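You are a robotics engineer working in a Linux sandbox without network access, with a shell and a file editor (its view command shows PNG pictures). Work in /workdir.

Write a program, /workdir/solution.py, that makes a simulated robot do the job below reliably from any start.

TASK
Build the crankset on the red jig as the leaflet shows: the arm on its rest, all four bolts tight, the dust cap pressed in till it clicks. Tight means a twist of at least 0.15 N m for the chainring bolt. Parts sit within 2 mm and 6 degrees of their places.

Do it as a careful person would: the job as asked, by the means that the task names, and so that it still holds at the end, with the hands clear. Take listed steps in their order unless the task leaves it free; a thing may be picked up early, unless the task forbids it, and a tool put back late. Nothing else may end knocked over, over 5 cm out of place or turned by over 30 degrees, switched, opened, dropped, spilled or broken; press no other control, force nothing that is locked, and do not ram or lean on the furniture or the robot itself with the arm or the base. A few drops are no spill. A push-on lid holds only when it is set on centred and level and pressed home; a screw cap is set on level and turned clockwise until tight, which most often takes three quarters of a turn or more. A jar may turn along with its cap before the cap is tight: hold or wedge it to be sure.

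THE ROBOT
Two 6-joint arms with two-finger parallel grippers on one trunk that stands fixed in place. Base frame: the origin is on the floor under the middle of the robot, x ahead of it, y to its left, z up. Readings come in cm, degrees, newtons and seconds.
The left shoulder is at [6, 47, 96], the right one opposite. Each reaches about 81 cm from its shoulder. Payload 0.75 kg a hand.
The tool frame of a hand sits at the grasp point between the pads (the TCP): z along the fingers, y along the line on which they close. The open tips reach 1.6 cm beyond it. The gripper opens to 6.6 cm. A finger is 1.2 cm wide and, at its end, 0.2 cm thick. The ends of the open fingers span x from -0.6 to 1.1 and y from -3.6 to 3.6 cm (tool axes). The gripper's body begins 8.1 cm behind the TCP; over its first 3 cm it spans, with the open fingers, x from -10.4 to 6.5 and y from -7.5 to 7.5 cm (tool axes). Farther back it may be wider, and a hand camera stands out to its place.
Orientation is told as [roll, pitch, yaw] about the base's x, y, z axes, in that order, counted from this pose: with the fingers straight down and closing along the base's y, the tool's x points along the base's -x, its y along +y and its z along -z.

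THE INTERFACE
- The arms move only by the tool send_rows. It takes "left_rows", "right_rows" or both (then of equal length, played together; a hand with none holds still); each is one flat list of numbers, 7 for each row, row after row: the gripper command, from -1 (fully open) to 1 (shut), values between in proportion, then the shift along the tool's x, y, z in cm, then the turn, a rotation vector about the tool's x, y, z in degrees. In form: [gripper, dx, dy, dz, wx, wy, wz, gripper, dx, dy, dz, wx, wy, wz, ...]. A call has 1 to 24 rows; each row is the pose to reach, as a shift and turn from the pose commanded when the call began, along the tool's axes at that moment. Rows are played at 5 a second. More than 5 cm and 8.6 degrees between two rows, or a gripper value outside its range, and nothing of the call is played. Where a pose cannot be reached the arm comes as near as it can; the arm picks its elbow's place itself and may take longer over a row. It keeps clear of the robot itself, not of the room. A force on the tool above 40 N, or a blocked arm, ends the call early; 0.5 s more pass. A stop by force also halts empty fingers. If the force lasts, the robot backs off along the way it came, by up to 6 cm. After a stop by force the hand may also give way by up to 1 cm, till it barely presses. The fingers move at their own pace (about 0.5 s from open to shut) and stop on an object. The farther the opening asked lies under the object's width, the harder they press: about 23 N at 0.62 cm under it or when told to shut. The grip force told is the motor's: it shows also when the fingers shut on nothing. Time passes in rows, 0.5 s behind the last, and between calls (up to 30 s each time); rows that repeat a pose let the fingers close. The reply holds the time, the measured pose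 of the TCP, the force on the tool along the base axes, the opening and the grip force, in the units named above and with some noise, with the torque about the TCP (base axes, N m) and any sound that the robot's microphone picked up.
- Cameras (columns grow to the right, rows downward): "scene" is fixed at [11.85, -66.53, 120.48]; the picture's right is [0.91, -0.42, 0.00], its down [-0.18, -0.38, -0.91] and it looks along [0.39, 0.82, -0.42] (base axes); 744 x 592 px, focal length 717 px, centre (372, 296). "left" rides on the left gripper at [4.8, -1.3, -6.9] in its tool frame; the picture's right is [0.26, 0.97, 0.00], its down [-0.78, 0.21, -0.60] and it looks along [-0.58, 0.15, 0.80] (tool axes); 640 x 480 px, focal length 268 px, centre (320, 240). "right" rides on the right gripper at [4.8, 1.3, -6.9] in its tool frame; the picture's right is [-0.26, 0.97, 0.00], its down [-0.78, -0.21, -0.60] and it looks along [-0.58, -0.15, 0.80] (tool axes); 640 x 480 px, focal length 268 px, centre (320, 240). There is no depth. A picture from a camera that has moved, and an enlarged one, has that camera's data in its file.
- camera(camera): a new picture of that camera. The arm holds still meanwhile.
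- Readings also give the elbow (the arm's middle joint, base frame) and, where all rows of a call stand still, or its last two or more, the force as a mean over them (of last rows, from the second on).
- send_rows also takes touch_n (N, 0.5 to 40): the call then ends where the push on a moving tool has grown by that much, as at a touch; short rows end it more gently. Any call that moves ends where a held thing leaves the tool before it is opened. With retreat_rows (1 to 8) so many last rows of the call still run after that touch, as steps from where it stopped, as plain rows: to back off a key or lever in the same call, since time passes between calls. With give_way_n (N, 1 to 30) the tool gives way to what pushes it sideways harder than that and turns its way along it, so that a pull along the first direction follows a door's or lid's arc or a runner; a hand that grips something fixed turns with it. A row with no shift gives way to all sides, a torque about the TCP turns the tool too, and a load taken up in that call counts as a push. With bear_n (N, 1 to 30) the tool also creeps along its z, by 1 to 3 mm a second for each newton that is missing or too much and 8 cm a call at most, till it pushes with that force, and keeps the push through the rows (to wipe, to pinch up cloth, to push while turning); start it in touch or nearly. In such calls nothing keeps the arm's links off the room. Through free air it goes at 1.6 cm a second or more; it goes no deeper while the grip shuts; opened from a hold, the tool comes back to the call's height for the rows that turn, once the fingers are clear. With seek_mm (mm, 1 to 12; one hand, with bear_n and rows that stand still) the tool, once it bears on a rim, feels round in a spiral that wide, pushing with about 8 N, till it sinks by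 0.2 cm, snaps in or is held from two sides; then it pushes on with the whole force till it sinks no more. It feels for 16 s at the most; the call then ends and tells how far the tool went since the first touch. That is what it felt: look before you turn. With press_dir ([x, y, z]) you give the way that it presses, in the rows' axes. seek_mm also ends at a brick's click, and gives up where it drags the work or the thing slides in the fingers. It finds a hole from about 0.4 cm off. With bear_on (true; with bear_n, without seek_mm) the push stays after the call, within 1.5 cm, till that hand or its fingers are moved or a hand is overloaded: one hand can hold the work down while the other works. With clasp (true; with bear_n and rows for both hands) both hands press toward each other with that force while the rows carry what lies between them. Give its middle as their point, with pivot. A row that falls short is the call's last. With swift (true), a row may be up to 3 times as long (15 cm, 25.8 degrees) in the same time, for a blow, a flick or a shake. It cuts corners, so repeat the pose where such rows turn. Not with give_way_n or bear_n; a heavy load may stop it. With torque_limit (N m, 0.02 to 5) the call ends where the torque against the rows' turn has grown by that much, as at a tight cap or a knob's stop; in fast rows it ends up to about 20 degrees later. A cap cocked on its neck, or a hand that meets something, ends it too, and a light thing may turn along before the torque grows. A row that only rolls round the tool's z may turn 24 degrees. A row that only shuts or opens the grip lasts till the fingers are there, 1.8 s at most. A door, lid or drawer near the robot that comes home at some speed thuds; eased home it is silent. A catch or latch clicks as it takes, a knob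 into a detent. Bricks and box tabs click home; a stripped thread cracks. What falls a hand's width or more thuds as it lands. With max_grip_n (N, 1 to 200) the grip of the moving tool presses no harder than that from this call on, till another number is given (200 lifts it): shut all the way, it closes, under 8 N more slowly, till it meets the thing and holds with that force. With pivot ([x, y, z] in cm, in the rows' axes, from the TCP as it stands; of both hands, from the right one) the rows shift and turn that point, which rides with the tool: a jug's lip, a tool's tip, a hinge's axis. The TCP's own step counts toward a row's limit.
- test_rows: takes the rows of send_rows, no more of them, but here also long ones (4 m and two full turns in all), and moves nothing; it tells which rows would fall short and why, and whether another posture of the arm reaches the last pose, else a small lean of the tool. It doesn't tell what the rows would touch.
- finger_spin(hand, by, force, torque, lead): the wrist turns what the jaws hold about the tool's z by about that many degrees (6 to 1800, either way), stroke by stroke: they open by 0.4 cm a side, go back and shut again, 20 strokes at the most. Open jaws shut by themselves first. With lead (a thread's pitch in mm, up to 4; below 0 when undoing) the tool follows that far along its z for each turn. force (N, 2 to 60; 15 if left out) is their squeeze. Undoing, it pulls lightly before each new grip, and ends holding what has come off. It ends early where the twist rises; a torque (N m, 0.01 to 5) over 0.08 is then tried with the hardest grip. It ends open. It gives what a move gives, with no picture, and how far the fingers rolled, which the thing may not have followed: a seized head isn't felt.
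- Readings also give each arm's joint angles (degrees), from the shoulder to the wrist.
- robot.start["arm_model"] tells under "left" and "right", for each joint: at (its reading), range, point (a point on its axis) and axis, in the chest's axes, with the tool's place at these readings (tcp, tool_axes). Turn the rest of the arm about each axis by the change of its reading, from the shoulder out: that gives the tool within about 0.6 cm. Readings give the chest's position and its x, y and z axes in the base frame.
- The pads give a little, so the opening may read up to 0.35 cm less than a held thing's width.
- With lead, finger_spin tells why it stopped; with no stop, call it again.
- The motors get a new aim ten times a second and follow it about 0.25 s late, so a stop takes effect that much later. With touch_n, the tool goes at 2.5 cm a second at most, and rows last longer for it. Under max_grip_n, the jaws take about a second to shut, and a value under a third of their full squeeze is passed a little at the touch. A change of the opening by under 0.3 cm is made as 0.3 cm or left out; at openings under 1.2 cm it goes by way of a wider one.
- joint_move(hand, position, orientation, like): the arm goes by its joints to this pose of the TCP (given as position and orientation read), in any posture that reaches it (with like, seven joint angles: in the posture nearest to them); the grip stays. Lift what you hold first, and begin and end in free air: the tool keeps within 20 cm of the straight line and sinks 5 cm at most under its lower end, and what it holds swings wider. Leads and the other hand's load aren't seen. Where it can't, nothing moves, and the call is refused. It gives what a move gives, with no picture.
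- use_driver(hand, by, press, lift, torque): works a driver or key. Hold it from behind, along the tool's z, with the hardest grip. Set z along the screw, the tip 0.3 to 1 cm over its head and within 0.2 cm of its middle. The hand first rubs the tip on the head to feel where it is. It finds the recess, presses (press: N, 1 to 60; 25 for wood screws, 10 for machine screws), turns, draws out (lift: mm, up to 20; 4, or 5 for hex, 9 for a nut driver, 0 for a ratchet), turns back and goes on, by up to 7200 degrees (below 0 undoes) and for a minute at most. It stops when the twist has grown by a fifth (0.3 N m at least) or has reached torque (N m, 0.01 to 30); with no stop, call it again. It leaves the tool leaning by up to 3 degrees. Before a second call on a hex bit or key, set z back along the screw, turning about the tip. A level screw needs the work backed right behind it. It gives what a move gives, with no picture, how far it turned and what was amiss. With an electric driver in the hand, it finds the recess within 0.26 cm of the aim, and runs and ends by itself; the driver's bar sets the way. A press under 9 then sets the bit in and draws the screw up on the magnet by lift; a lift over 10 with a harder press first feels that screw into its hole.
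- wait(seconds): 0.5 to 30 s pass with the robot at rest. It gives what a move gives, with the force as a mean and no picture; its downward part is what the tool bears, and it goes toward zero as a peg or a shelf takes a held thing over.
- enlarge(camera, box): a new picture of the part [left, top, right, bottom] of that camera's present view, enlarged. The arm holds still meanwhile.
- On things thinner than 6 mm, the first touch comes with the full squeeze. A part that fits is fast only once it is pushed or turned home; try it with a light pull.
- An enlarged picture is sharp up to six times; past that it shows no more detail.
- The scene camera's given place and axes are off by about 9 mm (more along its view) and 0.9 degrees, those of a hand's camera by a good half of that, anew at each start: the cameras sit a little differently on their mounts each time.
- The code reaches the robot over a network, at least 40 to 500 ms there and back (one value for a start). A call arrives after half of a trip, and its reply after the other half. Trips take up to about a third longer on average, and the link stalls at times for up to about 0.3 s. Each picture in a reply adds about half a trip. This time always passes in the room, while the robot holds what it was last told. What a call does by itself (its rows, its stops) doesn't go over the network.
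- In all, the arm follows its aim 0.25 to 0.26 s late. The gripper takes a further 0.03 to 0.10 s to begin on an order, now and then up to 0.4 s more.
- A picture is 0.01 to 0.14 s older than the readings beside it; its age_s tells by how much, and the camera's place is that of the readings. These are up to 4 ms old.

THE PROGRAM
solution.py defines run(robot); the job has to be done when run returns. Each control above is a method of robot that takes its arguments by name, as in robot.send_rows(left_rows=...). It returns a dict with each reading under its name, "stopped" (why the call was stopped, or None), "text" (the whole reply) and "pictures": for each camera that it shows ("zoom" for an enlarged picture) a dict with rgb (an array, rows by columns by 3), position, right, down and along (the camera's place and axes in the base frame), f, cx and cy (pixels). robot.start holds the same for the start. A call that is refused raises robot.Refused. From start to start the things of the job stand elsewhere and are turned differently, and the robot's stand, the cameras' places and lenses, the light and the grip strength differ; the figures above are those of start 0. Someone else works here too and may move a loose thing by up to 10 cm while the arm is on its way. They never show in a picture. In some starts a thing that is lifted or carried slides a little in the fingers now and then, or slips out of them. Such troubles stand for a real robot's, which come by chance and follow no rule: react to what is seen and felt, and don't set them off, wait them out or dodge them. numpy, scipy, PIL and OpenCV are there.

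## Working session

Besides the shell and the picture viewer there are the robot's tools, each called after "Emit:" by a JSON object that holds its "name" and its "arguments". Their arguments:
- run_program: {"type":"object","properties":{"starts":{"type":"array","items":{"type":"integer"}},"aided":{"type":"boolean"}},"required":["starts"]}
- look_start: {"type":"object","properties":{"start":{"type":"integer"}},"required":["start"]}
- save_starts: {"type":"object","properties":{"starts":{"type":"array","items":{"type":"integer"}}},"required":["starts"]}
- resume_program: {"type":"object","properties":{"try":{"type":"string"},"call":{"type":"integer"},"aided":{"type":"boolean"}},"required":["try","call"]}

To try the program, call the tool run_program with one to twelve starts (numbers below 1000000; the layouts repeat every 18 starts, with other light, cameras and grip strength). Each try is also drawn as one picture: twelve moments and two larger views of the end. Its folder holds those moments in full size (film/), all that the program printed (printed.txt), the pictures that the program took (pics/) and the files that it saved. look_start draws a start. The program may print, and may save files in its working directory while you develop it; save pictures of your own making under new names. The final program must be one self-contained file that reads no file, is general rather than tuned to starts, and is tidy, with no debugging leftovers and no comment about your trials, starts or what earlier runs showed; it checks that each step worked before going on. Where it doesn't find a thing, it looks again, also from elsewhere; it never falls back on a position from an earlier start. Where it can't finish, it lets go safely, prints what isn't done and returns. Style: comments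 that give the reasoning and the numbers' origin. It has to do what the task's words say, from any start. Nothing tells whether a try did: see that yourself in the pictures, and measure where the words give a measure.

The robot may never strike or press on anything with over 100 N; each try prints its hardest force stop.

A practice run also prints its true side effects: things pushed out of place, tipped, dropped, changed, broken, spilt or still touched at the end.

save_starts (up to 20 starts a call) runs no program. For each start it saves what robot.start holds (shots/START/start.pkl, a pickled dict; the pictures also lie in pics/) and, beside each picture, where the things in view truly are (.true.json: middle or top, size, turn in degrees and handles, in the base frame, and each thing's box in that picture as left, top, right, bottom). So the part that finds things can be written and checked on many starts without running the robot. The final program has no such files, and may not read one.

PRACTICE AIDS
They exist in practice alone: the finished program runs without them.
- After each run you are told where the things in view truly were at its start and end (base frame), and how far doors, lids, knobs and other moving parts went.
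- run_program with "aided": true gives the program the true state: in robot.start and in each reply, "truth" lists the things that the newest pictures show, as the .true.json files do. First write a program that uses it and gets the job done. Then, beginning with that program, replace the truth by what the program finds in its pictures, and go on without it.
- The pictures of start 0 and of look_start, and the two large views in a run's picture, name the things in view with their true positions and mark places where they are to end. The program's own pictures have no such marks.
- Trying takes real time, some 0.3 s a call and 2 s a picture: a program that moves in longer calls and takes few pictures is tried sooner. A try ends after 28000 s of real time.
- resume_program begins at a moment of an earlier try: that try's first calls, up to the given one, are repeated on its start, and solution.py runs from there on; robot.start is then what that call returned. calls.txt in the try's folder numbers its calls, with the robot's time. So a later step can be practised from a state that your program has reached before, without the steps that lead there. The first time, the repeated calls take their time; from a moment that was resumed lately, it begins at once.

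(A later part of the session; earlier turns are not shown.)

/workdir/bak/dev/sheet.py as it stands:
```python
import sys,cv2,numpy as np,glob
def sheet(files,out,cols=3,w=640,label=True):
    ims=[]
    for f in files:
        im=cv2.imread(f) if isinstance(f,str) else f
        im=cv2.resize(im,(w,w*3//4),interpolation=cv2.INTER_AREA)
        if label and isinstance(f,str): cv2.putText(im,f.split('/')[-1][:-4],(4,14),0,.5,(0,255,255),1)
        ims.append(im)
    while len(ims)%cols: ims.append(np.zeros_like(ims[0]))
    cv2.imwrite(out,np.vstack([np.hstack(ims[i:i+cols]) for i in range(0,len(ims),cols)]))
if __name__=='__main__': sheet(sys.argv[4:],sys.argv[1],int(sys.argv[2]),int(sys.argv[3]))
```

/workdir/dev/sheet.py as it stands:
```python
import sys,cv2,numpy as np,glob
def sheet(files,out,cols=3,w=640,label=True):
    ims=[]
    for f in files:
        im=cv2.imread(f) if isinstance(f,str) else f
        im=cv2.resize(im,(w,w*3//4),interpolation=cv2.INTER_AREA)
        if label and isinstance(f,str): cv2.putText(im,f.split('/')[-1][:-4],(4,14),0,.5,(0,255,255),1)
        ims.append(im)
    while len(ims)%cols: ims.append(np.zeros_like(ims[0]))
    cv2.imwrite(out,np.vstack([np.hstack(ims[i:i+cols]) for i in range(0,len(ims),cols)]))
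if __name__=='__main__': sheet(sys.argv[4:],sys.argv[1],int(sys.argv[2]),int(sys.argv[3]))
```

```bash
cd /workdir; cat src/i_handle.py
```

```text
# ---------------------------------------------------------------------------------------------
# Handling parts: choosing a grasp, taking a part, and setting it down.
# ---------------------------------------------------------------------------------------------

GAP = 1.2  # the fingers open this much wider than the part
PADS = shift(0.32, 0, 1.2)  # where the pads bear, in the tool frame
DETOUR = 2.5  # what setting a part down on the way costs, next to the grasps' awkwardness


def transfers(kind, here, there):
    """The cost of each grasp from here to there, for each turn that leaves the part the same."""
    steps = range(0, len(HEADINGS), kind.period // HEADING_STEP)
    return here[..., None, :, :] + np.stack([np.roll(there, -k, -2) for k in steps], -3)


def cheapest(kind, here, there):
    return transfers(kind, here, there).min((-3, -2, -1))


class Handler(Finder):
    def grasp_costs(self, arm, part, poses, gap=GAP):
        """What each of a part's grasps costs, with the part at this pose or at each of these."""
        kind = part.kind
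        tools = poses[..., None, None, :, :] @ kind.grasps[kind.taken]
        cost = arm.strain(tools) + (LEANS / 30) ** 2
        ok = np.isfinite(cost)
        if ok.any():
            room, balls = self.room(part), hand_balls(kind.width + gap)
            ends = balls[:, 2] > 0
            body = clearance(room, balls[~ends], tools[ok])
            clear = np.minimum(body, clearance(room, balls[ends], tools[ok]) + 0.1) > 0
            cost[ok] += np.where(clear, 2 * (1 - body).clip(0) ** 2, np.inf)
        table = np.full(poses.shape[:-2] + kind.grasps.shape[:2], np.inf)
        table[..., kind.taken, :] = cost
        return table

    def plan(self, arm, part, goal):
        """The best grasp for a transfer, and the goal turned as that grasp needs it."""
        kind = part.kind
        total = transfers(kind, *(self.grasp_costs(arm, part, pose) for pose in (part.pose, goal)))
        k, i, j = np.unravel_index(np.argmin(total), total.shape)
        if not np.isfinite(total[k, i, j]):
            raise Mishap(f"the {kind.name} cannot be reached")
        dbg("  plan", arm.side, total[k, i, j], "lean", LEANS[j])  # DEV
        return kind.grasps[i, j], goal @ turn(2, k * kind.period)

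    def spots(self, part, arms, reserved=NO_BLOCKS):
        """Poses on bare table that suit these arms, and what their want of room costs.

        The crank may jut out over the table's front edge, as long as its feet are on the table.
        """
        kind, known = part.kind, self.bare.copy()
        for slab in self.slabs[1:]:
            known |= within(slab, TABLE_GRID).reshape(known.shape)
        known = cv2.morphologyEx(known, cv2.MORPH_CLOSE, np.ones((5, 5), np.uint8))
        rim = cv2.distanceTransform(np.pad(known, 1), cv2.DIST_L2, 5)[1:-1, 1:-1]
        vacant = (known | (known.cumsum(1) == 0)).astype(np.float32)
        step = 2 if kind.small else 1
        places = TABLE_GRID[::step, ::step][(rim * self.bare)[::step, ::step] > 2.5]
        far = np.max([np.abs(norm((places - arm.base)[:, :2], axis=1) - 45) for arm in arms], 0)
        yaws = np.arange(0, 360, 5 + 10 * kind.small) if kind.period == 360 else [0]
        nearest = np.argsort(far)[:400]
        if not len(nearest):
            raise Unreachable("no bare place on the table has been seen")
        poses = (from_steps(np.pad(places[nearest], ((0, 0), (0, 3))))[:, None]
                 @ np.array([turn(2, yaw) @ shift(-kind.grip_x) for yaw in yaws])).reshape(-1, 4, 4)
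        far, outline = np.repeat(far[nearest], len(yaws)), underside(kind.blocks) + (0, 0, 0.8, 0)

        def least(chart, points, at):
            cells = points[:, :2] @ at[:, :2, :2].transpose(0, 2, 1) + at[:, None, :2, 3]
            return sample(chart, cells - TABLE_GRID[0, 0, :2], cv2.BORDER_CONSTANT).min(1)

        room = np.vstack([self.room(part)[1:], reserved])
        free = least(rim, CRANK_FEET if kind is CRANK else outline, poses) - 0.7
        for points in (outline[::13], outline):  # a few points weed out most poses cheaply
            ok = free > 0.7
            if ok.any():
                free[ok] = np.minimum.reduce([free[ok], 9 * least(vacant, points, poses[ok]),
                                              clearance(room, points, poses[ok])])
        cost = np.where(free > 0.7, 0.3 * (3.5 - free).clip(0) ** 2, np.inf)
        best = np.argsort(far + 2 * cost)[:1400 // kind.taken.sum()]
        return poses[best], cost[best]

    def best_move(self, part, spots, cost):
        """The cheapest way to put a part on one of these spots: its cost, the arm and the spot."""
        totals = np.array([cost + cheapest(part.kind, self.grasp_costs(arm, part, part.pose),
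                                           self.grasp_costs(arm, part, spots)) for arm in self.arms])
        k, i = np.unravel_index(np.argmin(totals), totals.shape)
        return totals[k, i], self.arms[k], spots[i]

    def best_detour(self, part, there, arms, reserved=NO_BLOCKS):
        """The cheapest move to a spot from which the left hand takes a part on to its place."""
        spots, cost = self.spots(part, arms, reserved)
        onward = cheapest(part.kind, self.grasp_costs(self.left, part, spots), there)
        return self.best_move(part, spots, cost + onward + DETOUR)

    def best_way(self, part, goal):
        """Only the left arm reaches the jig.  Where it cannot well take the part there in one
        grasp, either arm first moves the part to a better spot; else the spot given is None."""
        kind, left = part.kind, self.left
        there = self.grasp_costs(left, part, goal)
        direct = cheapest(kind, self.grasp_costs(left, part, part.pose), there), left, None
        if direct[0] < there.min() + DETOUR + 1:
            return direct
        return min(direct, self.best_detour(part, there, self.arms), key=lambda way: way[0])

    def strewn(self):
        """The small parts that lie on the table itself."""
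        return [part for part in self.parts
                if part.kind.small and not part.lost and part.pose[2, 3] < TABLE + 0.5]

    def clear_away(self, reserved):
        """Move the small parts that lie within these blocks."""
        for part in self.strewn():
            if clearance(reserved, underside(part.kind.blocks), part.pose) < 0:
                cost, arm, spot = self.best_move(part, *self.spots(part, self.arms, reserved))
                dbg("  clear", part.kind.name, cost, arm.side, spot[:3, 3])  # DEV
                if np.isfinite(cost):
                    self.move(arm, part, spot)

    def bring_in_reach(self, part, goal):
        cost, arm, spot = self.best_way(part, goal)
        if cost > 3 * DETOUR and not part.kind.small:
            self.overlooked = self.strewn()  # there is little bare table that both arms reach
            try:
                freer, _, place = self.best_way(part, goal)
            finally:
                self.overlooked = []
            if freer < cost - DETOUR:
                self.clear_away(widened(placed(place, part.kind.blocks), 2.5))
                cost, arm, spot = self.best_way(part, goal)
        dbg("  way", cost, arm.side, spot is not None and (spot[:3, 3], yaw_of(spot)))  # DEV
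        if not np.isfinite(cost):
            raise Unreachable(f"the {part.kind.name} cannot be brought to its place")
        if spot is not None:
            self.move(arm, part, spot)

    def stand_up(self, part):
        """A lying part is taken leaning to one side and put down leaning to the other.  Where the
        hand cannot lean that way, it first lays the part down in a better direction."""
        kind, options = part.kind, []
        for arm in self.arms:
            spots, cost = self.spots(part, [arm])
            here, laid = (self.grasp_costs(arm, part, poses) for poses in (part.pose, spots))
            stood = spots[:, None] @ kind.stood
            there = (self.grasp_costs(arm, part, stood) + cost[:, None, None, None]
                     + 3 * np.linspace(0, 1, len(kind.stood))[:, None, None] ** 2)
            direct = cheapest(kind, here, there)
            i, j = np.unravel_index(np.argmin(direct), direct.shape)
            options.append((direct[i, j], arm, stood[i, j], spots[i]))
            turned = cheapest(kind, here, laid) + cheapest(kind, laid, there.min((0, 1))) + cost
            options.append((turned.min() + DETOUR, arm, spots[np.argmin(turned)], None))
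        cost, arm, goal, standing = min(options, key=lambda option: option[0])
        dbg("  stand up", [round(o[0], 1) for o in options], goal[:3, 3])  # DEV
        if not np.isfinite(cost):
            raise Unreachable(f"the lying {kind.name} cannot be stood up")
        self.move(arm, part, goal)
        if standing is not None:
            part.kind, part.pose = kind.upright, standing

    def move(self, arm, part, goal):
        self.set_down(arm, self.pick(arm, part, goal))

    def fetch(self, part, goal):
        """Get a part into the left hand, wherever and however it lies; gives the goal as pick does."""
        if part.lost:
            self.search(part)
        for _ in range(3):
            if part.kind is not part.kind.upright:
                self.stand_up(part)
        if part.kind is not part.kind.upright:
            raise Mishap(f"the {part.kind.name} still lies on its side")
        self.bring_in_reach(part, goal)
        return self.pick(self.left, part, goal)

    def look_at_load(self, arm, view):
        """Fit the part in the fingers; it may have slid along the pads and swung between them."""
        kind, pads = arm.load.kind, inv(arm.held) @ PADS
        spin, best = 0.01 if kind.round else 1.0, None
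        for slide, swing in ((0.1, 2), (0.4, 9)):
            rock = 7 if kind is SPACER else 0.3 + 0.3 * swing  # a spacer is held along two lines
            found = find(view, about(kind.shape, pads), view.tool @ PADS,
                         (slide, 0.03 + 0.2 * slide, slide, rock, swing, spin), count=400 + 100 * swing)
            dbg("  load", found.share, to_steps(inv(view.tool @ PADS) @ found.pose))  # DEV
            if best is None or found.share > best.share + 0.08:
                best = found
            if best.share > 0.65:
                break
        arm.held = inv(view.tool) @ best.pose @ inv(pads)
        show("load", view, (kind.shape, view.tool @ arm.held))  # DEV

    def holds(self, arm, kind):
        """The pads give a little, and a bolt's head has flats."""
        return -0.45 < arm.width - kind.width < 0.25

    def pick(self, arm, part, goal):
        """Take a part so that it can be set at `goal`; gives the goal as the grasp needs it turned."""
        kind = part.kind
        self.use(arm)
        grasp, _ = self.plan(arm, part, goal)
        arm.travel(self.room(), raised(part.pose @ grasp, 3.5), opening=kind.width + GAP)
        found = self.sight(arm, part, 1.2)
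        if found.share < GOOD_SHARE:
            part.lost = True
            raise Mishap(f"the {kind.name} is not where it was")
        part.pose = raised(found.pose, part.pose[2, 3] - found.pose[2, 3])
        grasp, goal = self.plan(arm, part, goal)
        target = found.pose @ grasp
        arm.go(raised(target, 3.0), raised(target, 1.5), target, pace=2.5)
        miss = arm.settle(target, (0.2, kind.depth_tolerance))
        arm.grip(0)
        dbg("  gripped", miss, "width", arm.width, arm.reply[arm.side + "_grip_force"])  # DEV
        if not self.holds(arm, kind):
            raise Mishap(f"the {kind.name} is not in the fingers")
        held = inv(arm.tool) @ found.pose
        arm.load, arm.held = part, shift(0, (inv(grasp) - held)[1, 3], 0) @ held
        arm.go(raised(target, 1.0), raised(target, 2.2), pace=1.2, free=False)
        return goal

    def let_go(self, arm):
        """Open the fingers and rise clear."""
        part, start = arm.load, arm.tool
        part.pose, arm.load = start @ arm.held, None
        arm.grip(part.kind.width + GAP)
        arm.go(raised(start, 1.2), raised(start, 3.0), pace=1.5, free=False)

    def view_of_load(self, arm, *more):
        """A picture of the part in the fingers and of these points, as large as they allow."""
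        kind = arm.load.kind
        if not self.holds(arm, kind):
            raise Mishap(f"the {kind.name} has slipped from the fingers")
        if not kind.small:
            return arm.look()
        middle = apply(arm.tool @ arm.held, kind.middle)
        return arm.zoom(np.vstack([ball(middle, kind.size + 0.3), *more]))

    def set_down(self, arm, goal):
        """Put the part in the fingers on the table."""
        part = arm.load
        arm.travel(self.room(), raised(goal @ inv(arm.held), 1.5 + arm.table_rise))
        self.look_at_load(arm, self.view_of_load(arm))
        if part.kind.upright is BOLT and tilt_of(arm.tool @ arm.held @ inv(goal)) > 2:  # it topples at 14
            arm.go(raised(goal @ inv(arm.held), 1.2 + arm.table_rise), pace=1.0)
        tapper = Tapper(arm, raised(goal @ inv(arm.held), arm.table_rise), arm.held[:3, 3])
        for _ in range(4):
            depth = tapper.land()[2]
            dbg("  down", depth, arm.table_rise, arm.reply[arm.side + "_contact_force"])  # DEV
            if depth < 0.2:
                break
            tapper.aim_at(raised(tapper.target, -depth))  # it has met nothing yet
        if part.kind.small and part.kind is part.kind.upright:
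            arm.table_rise = np.clip((arm.tool @ arm.held - goal)[2, 3], -0.5, 0.6)
        self.let_go(arm)
        part.pose = flat(*part.pose[:2, 3], goal[2, 3], yaw_of(part.pose))

    def insert(self, arm, goal, entry, landmark, place, aside=(0, 0, 0), ledge=None):
        """Bring the part in the fingers into a close fit that begins `entry` over its seat `goal`.

        The part and a landmark (a shape at `place`) are measured in one picture, taken with the
        part a little `aside` where it would hide the landmark.  Pictures tell heights only within
        2 mm; where that will not do, the part first feels a `ledge`, a point told from the fit's
        mouth.  Gives the Tapper that got it in.
        """
        kind, seat = arm.load.kind, goal
        for attempt, short in enumerate((0.04, 0.08, 0.0, 0.04, 0.12, -0.04)):
            for height in (1, 2.5, 4):  # from higher up, the crank's arm hides less of the landmark
                hover = shift(*aside) @ raised(seat, entry + height) @ inv(arm.held)
                if len(landmark(place_of(inv(place) @ hover @ arm.mount))) > 45:
                    break
            if attempt:
                arm.go(raised(arm.tool, 1.0), hover, pace=1.0, free=False)
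            else:
                arm.travel(self.room(), raised(hover, 1.5), hover)
            view = self.view_of_load(arm, ball(raised(seat, entry)[:3, 3], kind.size + 0.4))
            self.look_at_load(arm, view)
            found = find(view, landmark, place, (0.08, 0.08, 0.05, 0.1, 0.1, 0.3))
            show("mark", view, (kind.shape, view.tool @ arm.held), (landmark, found.pose))  # DEV
            dbg("  mark", found.share, to_steps(inv(place) @ found.pose), "tilt", tilt_of(view.tool @ arm.held))  # DEV
            if found.share < 0.17:  # the part hides much of it: 0.3 and more is usual
                raise Mishap(f"the place for the {kind.name} is not where it was")
            seat = flat(*found.pose[:3, 3], yaw_of(found.pose)) @ inv(place) @ goal
            # Under load the hand creeps outward, so the aim is a little short, and it is varied.
            mouth = shift(*polar(-short, arm.q[0], entry)) @ seat
            if kind.round:
                mouth = flat(*mouth[:3, 3], yaw_of(arm.tool @ arm.held))
            if any(aside) or height > 1 or tilt_of(arm.tool @ arm.held) > 1:
                arm.go(raised(mouth, 0.8) @ inv(arm.held), pace=1.0)
            tapper = Tapper(arm, mouth @ inv(arm.held), arm.held[:3, 3])
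            if ledge is not None:
                tapper.aim_at(shift(*ledge) @ tapper.target)
                felt = tapper.feel(0.35)
                dbg("  ledge", felt)  # DEV
                tapper.aim_at(shift(*-ledge) @ tapper.target)
            for _ in range(5):
                depth = tapper.tap(0.3, 0.4)[2]
                if depth > 0.15:
                    return tapper
                if depth < -0.12:  # it has not come down yet
                    tapper.deepen(-depth)
        raise Mishap(f"the {kind.name} does not go in")
```

```bash
cd /workdir; sed -n 1,250p src/k_job.py
```

```text
# ---------------------------------------------------------------------------------------------
# The job, in the leaflet's order.
# ---------------------------------------------------------------------------------------------

TRIES = 7
THREAD_PITCH = 0.125
THREAD_START = 0.26  # a bolt drops this far into its nut before the thread takes it
THREAD_LENGTH = NUT_TOP - THREAD_START - BOLT_SEAT
CAP_SEAT = CRANK_SEAT + HUB_TOP - PLUG_LENGTH
STROKE_OPENING = BOLT.width + 0.7
STROKE_GRIP = (SHANK_LENGTH + 0.15) * UP  # low on the head, since the fingers creep up as they turn
STROKE_PRESS = 0.2  # they also press down, or they would lift the nut out of its pocket

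JIG_SHIFT = 4.2  # nothing may end over 5 cm out of place
# Pulled by the near post on the rest's side, the jig trails straight toward the left shoulder.
JIG = Kind("jig", jig_shape, 2 * POST_RADIUS, 360, JIG_BLOCKS[:1], lambda h: (HOLES[3] + 2.3 * UP, 1))

# Where loose parts may lie, and from where to look for them, in the crank board's frame.
LOOSE_ZONE = np.array([(-11, -2, 0, 36, 17.5, 0, 0, 0)])
STATIONS = ([("right", x, y) for x, y in ((-10, -10), (10, -10), (-26, -9), (13, 4), (-22, 7))]
            + [("left", x, y) for x, y in ((-26, -10), (-38, -6), (-24, 7))])


class Job(Mechanic):
    def __init__(self, robot):
        super().__init__(robot)
        self.jig = self.jig_home = self.hole_angles = None
        self.upset = False  # whether the last thing tried went wrong

    def steps(self):
        """(what, whether later steps depend on it, method, arguments)."""
        def four(text, step, vital=True):
            return [(f"{text} {i + 1}", vital, step, i) for i in range(4)]

        bolts = zip(four("bolt", self.fit_bolt), four("running down bolt", self.run_down))
        return ([("finding the jig and the crank board", True, self.get_bearings),
                 ("finding the sleeve nuts and the dust cap", True, self.survey),
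                 ("finding the chainrings", True, self.find_rings),
                 ("drawing the jig within reach", False, self.draw_jig_near)]
                + four("sleeve nut", self.fit_nut)
                + [("small chainring", True, self.fit_plate, SMALL_RING, POST_TOP)]
                + four("spacer", self.fit_spacer)
                + [("large chainring", True, self.fit_plate, LARGE_RING, LARGE_RING_SEAT),
                   ("crank", True, self.fit_plate, CRANK, CRANK_SEAT)]
                + [step for pair in bolts for step in pair]
                + [("taking the hex key", False, self.take_key),
                   ("handing the hex key over", False, self.key_to_left)]
                + four("tightening bolt", self.tighten, False)
                + [("handing the hex key back", False, self.key_to_right),
                   ("putting the hex key away", False, self.return_key),
                   ("dust cap", True, self.fit_cap), ("pressing the dust cap in", False, self.press_cap),
                   ("pushing the jig back", False, self.push_jig_back)])

    def of_kind(self, kind):
        return [part for part in self.parts if part.kind.upright is kind]

    def hole(self, i, level):
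        """The i-th post, farthest first, at a height over the table; x points outward."""
        return self.jig @ turn(2, self.hole_angles[i]) @ shift(5.2, 0, level)

    def place_jig(self, pose):
        """Enter the jig where it is seen, with all that is on it."""
        pose = flat(*pose[:2, 3], TABLE, yaw_of(pose))
        for part in self.parts:
            if part.fitted:
                part.pose = pose @ inv(self.jig) @ part.pose
        self.jig = pose
        self.furnish("jig", pose, JIG_BLOCKS)

    def find_jig(self):
        """The jig stands loose, and may have been pushed."""
        arm = self.left
        view = arm.look() if arm.load else self.look_from(arm, apply(self.jig, (4, 0, 3)), 14)
        if self.of_kind(CRANK)[0].fitted:
            found = find(view, crank_shape, raised(self.jig, CRANK_SEAT), (0.7, 0.7, 0.1, 0.2, 0.2, 3),
                         count=1500)
        else:
            found = find_slab(view, redness, jig_shape, PLATE, PLATE_TOP, self.jig, 1.5, 0.1)
        show("jig", view, (crank_shape if self.of_kind(CRANK)[0].fitted else jig_shape, found.pose))  # DEV
        dbg("  jig", found.share, to_steps(inv(self.jig) @ found.pose))  # DEV
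        if found.share > 0.3:
            self.place_jig(found.pose)

    def get_bearings(self):
        left, right = self.arms
        for arm in self.arms:
            arm.anchor()
        if self.jig is None:
            self.place_jig(self.learn_arm(left, redness, jig_shape, PLATE, PLATE_TOP, JIG_BLOCKS,
                                          JIG_SIGHTS))
            self.jig_home = self.jig
        self.hole_angles = sorted(HOLE_ANGLES, key=lambda a: -norm(apply(self.jig, polar(5.2, a)) - left.base))
        board = self.learn_arm(right, woodness, board_shape, BOARD, BOARD_TOP, BOARD_BLOCKS,
                               BOARD_SIGHTS)
        self.furnish("board", board, BOARD_BLOCKS)
        # Each arm's own frame may be a cm off; the jig, seen by both, brings them together.
        end = np.array([14.0, 0.0, PLATE_TOP])
        view = self.look_from(right, apply(self.jig, end), 24)
        found = find_slab(view, redness, jig_shape, PLATE, PLATE_TOP, self.jig, 1.2, 0.1)
        gap = (apply(self.jig, end) - apply(found.pose, end)) * (1, 1, 0) * (found.share > 0.25)
        show("cross", view, (jig_shape, found.pose))  # DEV
        dbg("  cross", found.share, apply(self.jig, end) - apply(found.pose, end), yaw_of(self.jig) - yaw_of(found.pose))  # DEV
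        right.base, self.board = right.base + gap, shift(*gap) @ board
        self.furnish("board", self.board, BOARD_BLOCKS)
        self.parts = [Part(kind, self.board @ place) for kind, places in
                      ((SPACER, SPACER_PEGS), (BOLT, BOLT_CUPS), (CRANK, [CRANK_STAND]))
                      for place in places]

    def sweep(self):
        """Views of all the ground where loose parts may lie, then the same from two other sides."""
        for swing in (0, 45, -45):
            for side, x, y in STATIONS:
                try:
                    view = self.look_from(getattr(self, side), apply(self.board, (x, y, 0)), 17, swing)
                except Unreachable:
                    continue
                show("over", view)  # DEV
                self.map_table(view)
                yield view

    def survey(self):
        def missing():
            return [kind for kind, count in ((NUT, 4), (CAP, 1)) if len(self.of_kind(kind)) < count]

        zone = placed(self.board, LOOSE_ZONE)[0]
        for i, view in enumerate(self.sweep()):
            for part in self.small_parts(view, missing(), zone) if missing() else ():
                if part.kind.upright in missing():
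                    self.parts.append(part)
                if not missing():
                    break
            if i >= 2 and not missing():  # the first three views also show where the table is bare
                break
        if missing():
            raise Unreachable(f"a {missing()[0].name} is nowhere to be seen")
        self.parts.sort(key=lambda part: norm(part.pose[:3, 3] - self.left.base))

    def search(self, part, radius=13.0):
        """A small part that is not near where it was may have rolled anywhere."""
        try:
            super().search(part, radius)
        except Unreachable:
            zone = placed(self.board, LOOSE_ZONE)[0] + (0, 0, 0, 0, 0, 10, 0, 0)
            for view in self.sweep() if part.kind.small else ():
                for found in self.small_parts(view, [part.kind.upright], zone):
                    part.kind, part.pose, part.lost = found.kind, found.pose, False
                    return
            raise

    def find_rings(self):
        """Their board lies beyond the jig's left end, the small ring first."""
        small = Part(SMALL_RING, self.jig @ shift(-20, -3, RING_STAND))
        self.search(small, 11)
        large = Part(LARGE_RING, shift(*polar(-RING_SPACING, yaw_of(self.jig))) @ small.pose)
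        self.search(large, 9)
        x, y, _ = small.pose[:3, 3] - large.pose[:3, 3]
        middle = (small.pose[:2, 3] + large.pose[:2, 3]) / 2
        self.furnish("rings", flat(*middle, TABLE, np.degrees(np.arctan2(y, x))),
                     RING_BOARD_BLOCKS)
        self.parts += [small, large]

    def draw_jig_near(self):
        """The hex key has to stand upright, and so nearly do fingers that turn a bolt beside the
        crank's arm.  Where the farthest bolt is too far for that, the jig is drawn toward the
        shoulder, or as the ring board lets it; if it can be helped, so little that it may stay."""
        arm, far = self.left, apply(self.jig_home, polar(5.2, self.hole_angles[0]))
        if arm.reach(far) < KEY_REACH[0]:
            return
        way = JIG_SHIFT if arm.reach(far) - JIG_SHIFT < KEY_REACH[-1] else arm.reach(far) - KEY_REACH[0]
        moves = polar(-way, arm.bearing(far) + np.arange(0, 61, 5))
        gaps = clearance(self.furniture["rings"], np.c_[PLATE, np.ones(4), np.zeros(4)],
                         [shift(*move) @ self.jig_home for move in moves])
        move = moves[np.argmax(gaps.clip(None, 0.8))]
        goal = shift(*move) @ self.jig_home
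        if norm((goal - self.jig)[:2, 3]) < 0.7:
            return
        swept = widened(np.vstack([placed(shift(*(-back * move)) @ goal, JIG.blocks)
                                   for back in (0, 0.3, 0.6)]), 1.0)
        if way > JIG_SHIFT:
            self.shelve_crank(raised(goal, CRANK_SEAT), swept)
        self.clear_away(swept)
        self.use(arm)
        # The joints' friction reads as some 30 N on a long arm, so the hand leans to shorten it.
        tools = self.jig @ JIG.grasps
        cost = (self.grasp_costs(arm, Part(JIG, self.jig), self.jig)
                + ((norm(wrist_of(tools) - arm.base, axis=-1) - 48).clip(0) / 3) ** 2)
        if not np.isfinite(cost.min()):
            raise Unreachable("the jig's post cannot be reached")
        target = tools[np.unravel_index(np.argmin(cost), cost.shape)]
        dbg("  post", np.array(np.unravel_index(np.argmin(cost), cost.shape)) * (10, 5), cost.min(), norm(wrist_of(target) - arm.base))  # DEV
        arm.travel(self.room(), raised(target, 3.5), opening=JIG.width + 1.4)
        arm.go(raised(target, 1.5), target, pace=2)
        arm.settle(target, (0.2, 0.2))
        arm.grip(0)
        if not self.holds(arm, JIG):
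            raise Mishap("the jig's post is not in the fingers")
        self.slide_jig((goal - self.jig)[:3, 3])
        arm.grip(JIG.width + 1.4)
        arm.go(raised(arm.tool, 3.5), free=False)
        self.find_jig()
        dbg("  drawn", to_steps(inv(self.jig_home) @ self.jig), to_steps(inv(self.jig_home) @ goal))  # DEV

    def slide_jig(self, way):
        held = inv(self.left.tool) @ self.jig
        try:
            self.left.drag(way)
        finally:
            self.place_jig(self.left.tool @ held)

    def shelve_crank(self, goal, swept):
        """A jig that is drawn far covers the only ground where the crank can change hands.  So
        the left hand gets the crank first, and lays it down to the side."""
        crank = self.of_kind(CRANK)[0]
        if crank.lost:
            self.search(crank)
        if crank.pose[2, 3] > TABLE + 1:
            self.bring_in_reach(crank, goal)
        if clearance(swept, underside(CRANK.blocks), crank.pose) < 0:
            self.map_table(self.look_from(self.left, apply(self.jig_home, (-28, -15, 0)), 20))
            there = self.grasp_costs(self.left, crank, goal)
            cost, arm, spot = self.best_detour(crank, there, [self.left], swept)
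            dbg("  shelve", cost, spot[:3, 3], yaw_of(spot))  # DEV
            if not np.isfinite(cost):
                raise Unreachable("the crank cannot be laid aside")
            self.move(arm, crank, spot)

    def push_jig_back(self):
        """The open fingers push on the plate's near side, clear of the rings.  The jig keeps its
        heading as long as its weight, 5 to 6 cm along the plate, lies ahead between them."""
        def astray():
            return self.jig is not None and norm((self.jig - self.jig_home)[:2, 3]) > JIG_SHIFT + 0.4

        if not astray():
            return
        arm = self.left
        self.use(arm)
        self.find_jig()
        x, y, _ = place_of(inv(self.jig) @ self.jig_home)
        if y < 1:
            raise Unreachable("the jig is out of its place")
        before, target = (self.jig @ grasp_at(np.array([7.5, PLATE[0, 1] - back, 0.3]), 90, 45)
                          for back in (2.1, 0.6))
        arm.travel(self.room(), raised(before, 3), opening=6.6)
        arm.go(before, target, pace=1.0, free=False)
        self.slide_jig(self.jig[:3, :3] @ (np.clip(x, -0.15 * y, 0.15 * y), y, 0))
        arm.go(arm.tool @ shift(z=-2), arm.tool @ shift(z=-6), free=False)
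        self.find_jig()
        dbg("  pushed", to_steps(inv(self.jig_home) @ self.jig))  # DEV
        if astray():
            raise Mishap("the jig is not back in its place")
```

```bash
cd /workdir; sed -n 251,500p src/k_job.py; cat src/z_run.py; cat dev/main.py dev/e22.py dev/e23.py dev/mk.sh
```

```text
    def fit_part(self, part, goal, entry, landmark, place, **options):
        """Fetch a part, put it in its place, and look that it is there."""
        arm, goal = self.left, self.fetch(part, goal)
        tapper = self.insert(arm, goal, entry, landmark, place, **options)
        if entry > 0.35:
            depth = tapper.play([tapper.level(d, 1) for d in np.linspace(0.5, entry + 0.1, 3)])[2]
            dbg("  seat", depth, entry)  # DEV
        self.let_go(arm)
        part.pose = goal
        found = self.sight(arm, part, 0.4)
        if found.share < 0.3:  # its neighbours hide some of it
            part.lost = True
            raise Mishap(f"the {part.kind.name} has not stayed in its place")
        if found.share > GOOD_SHARE and norm(found.pose[:3, 3] - goal[:3, 3]) > 0.3 + 0.3 * (part.kind is CAP):
            part.pose = found.pose
            raise Mishap(f"the {part.kind.name} is not seated")
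        part.fitted = True

    def fit_nut(self, i):
        post = flat(*self.hole(i, POST_TOP)[:3, 3], yaw_of(self.jig))
        try:
            self.fit_part(self.of_kind(NUT)[i], post @ flat(0, 0, -FLANGE, 30), FLANGE, post_shape, post)
        except Unreachable as mishap:
            crank = self.of_kind(CRANK)[0]
            if crank.pose[2, 3] < TABLE + 1:
                raise
            self.bring_in_reach(crank, raised(self.jig, CRANK_SEAT))  # it has to leave its stand anyway
            if crank.pose[2, 3] > TABLE + 1:
                raise
            raise Mishap(f"{mishap}, but the crank is now out of the way") from mishap

    def fit_spacer(self, i):
        self.fit_part(self.of_kind(SPACER)[i], self.hole(i, SPACER_SEAT), NUT_TOP - SPACER_SEAT,
                      lambda eye: barrel_shape(eye, SPACER_SEAT - NUT_SEAT), self.hole(i, NUT_SEAT))

    def fit_plate(self, kind, level):
        """A ring or the crank goes over all four nuts; the crank would hide them from the camera."""
        self.fit_part(self.of_kind(kind)[0], raised(self.jig, level), NUT_TOP - level,
                      stack_shape(level), self.jig, aside=(-2.2 * (kind is CRANK), 0, 0))

    def fit_bolt(self, i):
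        """Once in, a bolt must not be lifted, as its nut would come along; so it feels its depth."""
        ledge = self.hole(i, 0)[:3, :3] @ (0.75, 0, SPIDER_TOP - NUT_TOP)
        self.fit_part(self.of_kind(BOLT)[i], self.hole(i, NUT_TOP - THREAD_START), THREAD_START,
                      lobe_shape(self.hole_angles[i]), self.hole(i, NUT_SEAT), ledge=ledge)

    def fit_cap(self):
        self.abandon_key()
        self.park(self.right)
        self.left.heard_click = False
        self.fit_part(self.of_kind(CAP)[0], raised(self.jig, CAP_SEAT + 0.3), 0.3, hub_shape,
                      raised(self.jig, CRANK_SEAT))

    def best_stroke(self, room, seat):
        """Its cost, the lean, and the headings from which and to which the fingers turn a bolt.

        The hand's balls have a margin of some 0.25 cm, which may be used up beside the crank's arm.
        """
        tools = seat @ np.array([[grasp_at(STROKE_GRIP, h, lean) for lean in LEANS] for h in HEADINGS])
        lack = -clearance(room, hand_balls(STROKE_OPENING), tools)
        cost = (self.left.strain(tools, 1.0) + (LEANS / 30) ** 2
                + np.where(lack < 0.6, 25 * (lack - 0.1).clip(0), np.inf))
        options = []
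        for span in (20, 30, 40, 50, 70, 100, 150):  # a swift row turns by 25 degrees at most
            worst = np.max([np.roll(cost, -k, 0) for k in range(span // HEADING_STEP + 1)], 0)
            i, j = np.unravel_index(np.argmin(worst), worst.shape)
            options.append((worst[i, j] + 150 / span, LEANS[j], HEADINGS[i] + span, HEADINGS[i]))
        dbg("  strokes", min(options))  # DEV
        return min(options)

    def run_down(self, i):
        """Turn a bolt with the fingers till it is seated, and as tight as they get it."""
        arm, part, seat = self.left, self.of_kind(BOLT)[i], self.hole(i, BOLT_SEAT)
        cost, lean, first, last = self.best_stroke(self.room(part), seat)
        if not np.isfinite(cost):
            raise Unreachable("the fingers have no room to turn a bolt")
        span, opening = first - last, STROKE_OPENING

        def hand(heading, height=0.0):
            return raised(seat, height) @ grasp_at(STROKE_GRIP, heading, lean)

        def head():
            """The bolt's pose, seen from above; pictures put it some 0.1 cm too high."""
            arm.travel(self.room(), raised(hand(first - span / 2), 3.8), opening=opening)
            view = arm.zoom(ball(apply(seat, 1.7 * UP), 1.7))
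            found = max((find(view, head_shape, raised(seat, z), (0.12, 0.12, 0.15, 0.1, 0.1, 0.01))
                         for z in (0.1, 0.45, 0.8)), key=lambda f: f.share)
            show("head", view, (head_shape, found.pose))  # DEV
            dbg("  head", found.share, to_steps(inv(seat) @ found.pose))  # DEV
            if found.share < GOOD_SHARE:
                raise Mishap("a bolt's head is not to be seen")
            return found.pose

        def strokes(heights):
            """The wrist trails the fingers by about a row, so it rests that long at either end.
            A gentle grip (some 9 N) slips on a seated head without shoving the jig."""
            rows, forth = [], np.linspace(first, last, int(np.ceil(span / 25)) + 1)
            for height, lower in zip(heights, [*heights[1:], 0]):
                rows += [(h, height - STROKE_PRESS, 0.9) for h in (*forth[1:], last)]
                rows += [(h, lower + 0.05, opening) for h in (*forth[-2::-1], first)]
            aims, _ = arm.commands([hand(h, height) for h, height, _ in rows])
            arm.send(aims, [row[2] for row in rows], swift=True)

        def recess():
            view = arm.zoom(ball(apply(seat, BOLT_LENGTH * UP), 1.2))
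            return yaw_of(self.see_head(view, seat, (0.0, 0.2, 0.4)))

        def twist(start, end):
            arm.send(arm.commands([hand(h, -STROKE_PRESS) for h in np.linspace(start, end, 6)])[0])

        def wring():
            """One slow stroke with the hardest grip; tells whether the bolt has stayed behind.

            The recess looks the same every 60 degrees, so it is judged after 40 at most.
            """
            middle = max(last, first - 40)
            arm.grip(0)
            before = recess()
            twist(first, middle)
            seated = wrap(before - recess() - 20, 60) + 20 < 0.4 * (first - middle)
            dbg("  wring", seated, arm.width, arm.reply["left_grip_force"], np.dot(arm.reply["left_ft_torque"], arm.tool[:3, 2]), wrap(yaw_of(arm.tool) - yaw_of(hand(first))), TRUTH(seat[:3, 3]))  # DEV
            if seated and middle > last:
                twist(middle, max(last, first - 70))
            arm.grip(opening)
            arm.go(hand(first), free=False)
            return seated

        x, y, z = place_of(head())
        left = THREAD_LENGTH if z - seat[2, 3] > 0.7 else max(z - seat[2, 3] - 0.15, 0)
        seat = flat(x, y, seat[2, 3], yaw_of(seat))
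        arm.go(raised(hand(first, left), 2.5), hand(first, left), pace=2.5)
        # Each stroke loses some 3 degrees, and up to half a turn passes before the thread takes.
        strokes(np.arange(left, -THREAD_PITCH / 2, -THREAD_PITCH * (span - 3) / 360).clip(0))
        for _ in range(10):
            if wring():
                break
            strokes([0] * (150 // span))
        arm.go(raised(arm.tool, 2.5), free=False)
        part.pose = head()
        if part.pose[2, 3] - seat[2, 3] > 0.3:
            raise Mishap("a bolt has not gone all the way down")
        if norm(part.pose[:2, 3] - self.hole(i, 0)[:2, 3]) > 0.25:
            self.find_jig()
            part.pose = self.hole(i, part.pose[2, 3] - TABLE)

    def tighten(self, i):
        """The twist has to read twice what is asked, or a third more after a long turn: from where
        the fingers left a bolt, 40 degrees alone add more than is asked."""
        if not self.has_key(self.left):
            raise Unreachable("the hex key is not at hand")
        part, turned = self.of_kind(BOLT)[i], 0.0
        for _ in range(6):
            self.seat_key(part, -self.hole(i, 0)[:3, 0])
            try:
                twist, angle = self.twist_key()
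            finally:
                self.draw_key(part)
            part.pose, turned = part.pose @ turn(2, -angle), turned + angle
            dbg("  twisted", twist, turned)  # DEV
            if twist >= (0.2 if turned > 40 else TWIST):
                print(f"Bolt {i + 1} is tight: the wrist reads {twist:.2f} N m.")
                return
        raise Unreachable(f"a bolt has taken only {twist:.2f} N m")

    def press_cap(self):
        """Shut fingers press on the cap's middle, harder each time, till it clicks, and then once
        more, since it may click before it is all the way home."""
        arm, part = self.left, self.of_kind(CAP)[0]
        grasp, _ = self.plan(arm, part, part.pose)
        arm.travel(self.room(), raised(part.pose @ grasp, 3.5), opening=CAP.width + GAP)
        found = self.sight(arm, part, 0.5)
        target = raised(found.pose @ grasp, CAP_HEIGHT - 0.68 + 0.1)
        arm.go(raised(target, 1.5), opening=0.0)
        for force in (10, 16, 22, 28):
            clicked = arm.heard_click
            arm.go(raised(target, 0.6), target, pace=1.0, free=False)
            arm.settle(target, (0.15, 0.2))
            arm.bear_down(force)
            dbg("  pressed", force, arm.miss(target, TIP), arm.heard_click)  # DEV
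            if clicked and force > 10:
                break
        arm.go(raised(target, 3.0), free=False)
        arm.grip(CAP.width + GAP)
        self.sight(arm, part, 0.5)  # DEV
        if not arm.heard_click:
            raise Mishap("the dust cap has not clicked")

    def recover(self):
        """After a mishap: get the hands clear, and put down whatever they still hold."""
        for arm in self.arms:
            part = arm.load
            if part and not self.holds(arm, part.kind):
                (x, y, _), arm.load = place_of(arm.tool @ arm.held), None
                if norm(part.pose[:2, 3] - (x, y)) > 2:  # else it has likely fallen back where it was
                    part.pose, part.lost = flat(x, y, part.pose[2, 3]), True
            if arm.load and part.kind is KEY:
                continue  # it has to go back into its holder
            if not arm.load:
                arm.grip(min(6.6, max(arm.opening, arm.width + 0.8, 2.0)))
            if arm.tool[2, 3] < TABLE + 20:
                arm.go(raised(arm.tool, 3.0), pace=1.5, free=False)
            arm.anchor()
            if arm.load and part.kind.small:
                spots, cost = self.spots(part, [arm])
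                goals = spots[:, None] @ np.array([turn(2, a) for a in range(0, 360, 30)])
                cost = cost[:, None] + arm.strain(goals @ inv(arm.held))
                self.set_down(arm, goals[np.unravel_index(np.argmin(cost), cost.shape)])
            elif arm.load:
                self.set_down(arm, part.pose)

    def persist(self, step, *arguments):
        for attempt in range(TRIES):
            try:
                if self.upset:
                    at_jig = self.parts and norm((self.left.tool - self.jig)[:2, 3]) < 11
                    self.recover()
                    if at_jig:
                        self.find_jig()
                    self.upset = False
                return step(*arguments)
            except (Mishap, self.robot.Refused, ValueError, cv2.error) as mishap:
                self.upset = True  # the last two come of a picture in which nothing can be fitted
                dbg("MISHAP", mishap, "" if isinstance(mishap, Mishap) else traceback.format_exc()[-900:])  # DEV
                if isinstance(mishap, Unreachable) or attempt == TRIES - 1:
                    raise Unreachable(mishap) from mishap
                print(f"Trying again: {mishap}.")

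    def withdraw(self):
        """Empty hands, away from the work."""
        for action in (self.key_to_right, self.return_key, self.abandon_key, self.push_jig_back,
                       lambda: self.park(self.left), lambda: self.park(self.right)):
            try:
                self.persist(action)
            except Mishap as mishap:
                print(f"While withdrawing: {mishap}.")


def run(robot):
    job = Job(robot)
    steps, undone = job.steps(), []
    for i, (text, vital, *step) in enumerate(steps):
        try:
            job.persist(*step)
        except Mishap as mishap:
            print(f"Giving up on {text}: {mishap}.")
            undone += [later[0] for later in steps[i:]] if vital else [text]
            if vital:
                break
    job.withdraw()
    print("Not done: " + "; ".join(undone) + "." if undone else "The crankset is built.")
import traceback
KINDS=[f for k in(NUT,SPACER,BOLT,CAP,SMALL_RING,LARGE_RING,CRANK,KEY) for f in k.forms]
class Pk(pickle.Pickler):
    def persistent_id(s,o):
        if isinstance(o,Kind): return ('k',KINDS.index(o))
        if isinstance(o,Log): return ('r',0)
        if isinstance(o,dict) and 'left_position' in o: return ('y',0)
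        for c in (Job,Arm,Part):
            if o is c: return ('c',c.__name__)
class Un(pickle.Unpickler):
    def persistent_load(s,p): return KINDS[p[1]] if p[0]=='k' else ROBOT if p[0]=='r' else ROBOT.start if p[0]=='y' else globals()[p[1]]
def run(robot):
    robot=Log(robot); first=0
    try:
        job=Job(robot)
        if RESUME: job,first=Un(open(RESUME,'rb')).load()
        steps=job.steps(); i=first
        try:
            for i in ORDER(job,steps,first):
                Pk(open('ck%02d_%d.pkl'%(i,robot.n),'wb')).dump((job,i)); dbg('==',i,steps[i][0]); robot.save()
                try: job.persist(*steps[i][2:])
                except Mishap as e:
                    if steps[i][1]: raise
                    print('SKIP',steps[i][0],e); dbg('SKIP',e)
            print('DONE')
        except Mishap as e: print('GIVE UP at',steps[i][0],e); dbg('GIVE UP',e)
        job.withdraw(); dbg('END')
    except Exception: print(traceback.format_exc()[-900:])
    finally: robot.save()
def ORDER(job,steps,first): return range(first,len(steps))
RESUME=None
def _steps(job):
    return [(s[0],s[1] and not s[0].startswith('running'),*s[2:]) for s in _S(job)]
_S=Job.steps; Job.steps=_steps; TRIES=5
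class Late(Exception): pass
_dbg=dbg
def dbg(*a):
    _dbg(*a)
    if time.time()-T0>LIMIT*60: raise Late('wall time')
LIMIT=100
def ORDER(job,steps,first):
    for i in range(first,15): yield i
    x,y=job.jig_home[:2,3]
    B=(0,) if y<14 else (2,3) if y<24 else (1,)
    print('bolts',B)
    for b in B: yield from (15+2*b,16+2*b)
    yield from (23,24,*[25+b for b in B],29,30,31,32,33)
LIMIT=66
#!/bin/bash
cd /workdir; cat src/[a-y]_*.py dev/log.py "$@" > solution.py; python3 -m py_compile solution.py
```

```bash
cd /workdir; ls runs/035_start2 | head -80 | tr '\n' ' '; echo; grep -n "==\|MISHAP" runs/035_start2/dbg.txt | cut -c1-140; cat dev/off.py | head -70
```

```text
calls.txt ck00_0.pkl ck01_21.pkl ck02_40.pkl ck03_45.pkl ck04_45.pkl ck05_67.pkl ck06_81.pkl ck07_115.pkl ck08_160.pkl ck09_172.pkl ck10_204.pkl ck11_232.pkl ck12_262.pkl ck13_290.pkl ck14_305.pkl ck17_336.pkl ck18_351.pkl ck23_381.pkl ck24_387.pkl ck26_397.pkl ck29_417.pkl ck30_425.pkl ck31_431.pkl ck32_454.pkl ck33_464.pkl dbg.txt film film.png log.pk notes.pkl pics printed.txt solution.py v0021_cross.jpg v0023_over.jpg v0024_speck.jpg v0025_speck.jpg v0026_speck.jpg v0027_speck.jpg v0028_speck.jpg v0029_speck.jpg v0030_speck.jpg v0032_over.jpg v0033_speck.jpg v0034_speck.jpg v0035_speck.jpg v0036_speck.jpg v0037_speck.jpg v0039_over.jpg v0040_speck.jpg v0043_large.jpg v0045_large.jpg v0047_sight.jpg v0052_load.jpg v0052_mark.jpg v0059_load.jpg v0059_mark.jpg v0067_sight.jpg v0069_sight.jpg v0076_load.jpg v0076_mark.jpg v0081_sight.jpg v0084_sight.jpg v0089_load.jpg v0095_sight.jpg v0102_load.jpg v0102_mark.jpg v0109_load.jpg v0109_mark.jpg v0115_sight.jpg v0118_sight.jpg v0124_load.jpg v0129_sight.jpg v0136_load.jpg v0142_sight.jpg v0147_load.jpg v0147_mark.jpg v0154_load.jpg v0154_mark.jpg 
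1:[0 0 0m] == 0 finding the jig and the crank board
5:[21 32 1m] == 1 finding the sleeve nuts and the dust cap
19:[40 59 2m] == 2 finding the chainrings
22:[45 71 2m] == 3 drawing the jig within reach
23:[45 71 2m] == 4 sleeve nut 1
44:[67 103 3m] == 5 sleeve nut 2
57:[81 126 3m] == 6 sleeve nut 3
83:[115 184 5m] == 7 sleeve nut 4
116:[160 276 7m] == 8 small chainring
127:[172 291 8m] == 9 spacer 1
152:[204 346 9m] == 10 spacer 2
172:[232 394 11m] == 11 spacer 3
195:[262 446 12m] == 12 spacer 4
216:[290 495 13m] == 13 large chainring
230:[305 516 14m] == 14 crank
254:[336 583 16m] == 17 bolt 2
268:[351 605 17m] == 18 running down bolt 2
282:[381 686 25m] == 23 taking the hex key
284:[387 702 25m] == 24 handing the hex key over
289:[397 719 25m] == 26 tightening bolt 2
310:[417 748 27m] == 29 handing the hex key back
314:[425 762 27m] == 30 putting the hex key away
316:[431 775 28m] == 31 dust cap
320:[435 785 28m] MISHAP the dust cap is not where it was 
331:[454 806 29m] == 32 pressing the dust cap in
337:[464 820 29m] == 33 pushing the jig back
"""offline harness: loads the modules of src/ and logged pictures"""
import pickle,glob,sys,time,os
for _f in sorted(glob.glob('/workdir/src/[a-y]_*.py')): exec(compile(open(_f).read(),_f,'exec'))
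np.set_printoptions(precision=2,suppress=True,linewidth=170)
sys.path.insert(0,'/workdir/dev')
from sheet import sheet
OArm=Model
def loadrun(d):
    arms={s:OArm(s) for s in('left','right')}; V=[]
    for i,(n,k,r) in enumerate(pickle.load(open(d+'/log.pkl','rb'))):
        if 'left_position' in r:
            for s in arms: arms[s].width=r[s+'_width']
        for c,p in r['pictures'].items():
            c2=k.get('camera',c)
            if c2=='scene': continue
            v=View(arms[c2],p); v.zoom=c=='zoom'; v.truth=r.get('truth'); v.call=i; V.append(v)
    return arms,V
def canvas(v,k=1,gamma=1.):
    im=np.ascontiguousarray(v.rgb[...,::-1])
    if gamma!=1: im=(255*(im/255.)**gamma).astype('u1')
    return cv2.resize(im,None,fx=k,fy=k,interpolation=cv2.INTER_CUBIC) if k!=1 else im.copy()
def dots(im,u,k=1,col=(0,255,255),r=12):
    for a in u:
        if np.abs(a).max()<3000: cv2.circle(im,(int(((a[0]+.5)*k-.5)*16),int(((a[1]+.5)*k-.5)*16)),r,col,-1,cv2.LINE_AA,4)
    return im
def draw(v,shape,pose,k=1,im=None,col=(0,255,255),gamma=1.,txt=None):
    if im is None: im=canvas(v,k,gamma)
    e=v.edges_of(shape,pose); dots(im,v.pixels(apply(pose,e[:,:3])),k,col,16)
    if txt: cv2.putText(im,txt,(5,25),0,.8,(255,255,0),2)
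    return im
def top(v,pose,x0,x1,y0,y1,z,s,grid=1):
    X,Y=np.meshgrid(np.arange(x0,x1,1/s),np.arange(y1,y0,-1/s))
    im=sample(canvas(v,1,.7),v.pixels(apply(pose,np.stack([X,Y,0*X+z],-1))),cv2.BORDER_CONSTANT)
    if grid:
        for x in np.arange(np.ceil(x0),x1,grid):
            for y in np.arange(np.ceil(y0),y1,grid): cv2.circle(im,(int(round((x-x0)*s)),int(round((y1-y)*s))),2 if x==0 or y==0 else 1,(255,255,0),-1)
    return im
def fitdims(items,make,dims,keys,rounds=(5,4,3,2,2,2,2),verbose=True):
    """items: [views, pose, spread]; joint GN over poses and dims (make(dims)->shape with fixed point count apart from hiding)"""
    for reach in rounds:
        H=np.eye(len(keys))/.3**2; G=np.zeros(len(keys)); K=[]
        for it in items:
            views,pose,spread=it[:3]
            if len(it)<4: it.append(pose)
            rows=[]
            for v in views:
                eye=apply(inv(pose),v.camera[:3,3]); E=make(dims,eye,False); vis=make(dims,eye,True)
                ok=np.isin(E.view([('',float)]*6)[:,0],vis.view([('',float)]*6)[:,0])&v.shows(apply(pose,E[:,:3]))
                m=inv(v.camera)@pose; u,n=v.trace(m,E); q,o=v.nearest_edges(u,n,reach); ok&=o
                f=lambda m,E:((v.project(apply(m,E[ok,:3]))-q[ok])*n[ok]).sum(1)
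                r=f(m,E); w=1/np.sqrt(max(.5,reach/4)**2+r**2)*min(1,(60/max(1,len(r)))**.5)
                Jp=[(f(m@from_steps(np.eye(6)[i]*1e-3),E)-r)/1e-3 for i in range(6)]; Js=[]
                for k in keys:
                    E2=make({**dims,k:dims[k]+1e-4},eye,False); Js.append((f(m,E2)-r)/1e-4 if len(E2)==len(E) else 0*r)
                rows.append(np.c_[np.array(Jp).T,np.array(Js).T,r]*w[:,None])
            rows.append(np.c_[np.diag(1/np.array(spread)),np.zeros((6,len(keys))),to_steps(inv(it[3])@pose)/spread])
            B=np.vstack(rows); k=np.linalg.lstsq(B[:,:6],B[:,6:],rcond=None)[0]; Z=B[:,6:]-B[:,:6]@k
            H+=Z[:,:-1].T@Z[:,:-1]; G+=Z[:,:-1].T@Z[:,-1]; K.append(k)
        d=-np.linalg.solve(H,G)
        for k,x in zip(keys,d): dims[k]+=x
        for it,k in zip(items,K): it[1]=it[1]@from_steps(-k@np.r_[d,1])
    if verbose: print({k:'%.3f(%.3f)'%(dims[k],s) for k,s in zip(keys,np.sqrt(np.diag(inv(H))))})
    return dims
def survey(k):
    arms,V=loadrun(f'/workdir/runs/004_start{k}'); C=pickle.load(open('/workdir/dev/cal4.pkl','rb')); P={}
    for s,a in arms.items(): o,a.mount,a.gains,P[s]=C[k,s]; a.set_offsets(o)
    return arms,V,P['left'],P['right']
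def truth(v,name): return [t for t in v.truth if t['name']==name]
COL=dict(k=(0,0,0),r=(0,0,255),g=(0,160,0),b=(255,0,0),m=(255,0,255),c=(200,200,0),y=(0,180,220))
def plot(series,xl,yl,w=260,h=240,step=None,title='',line=False):
```

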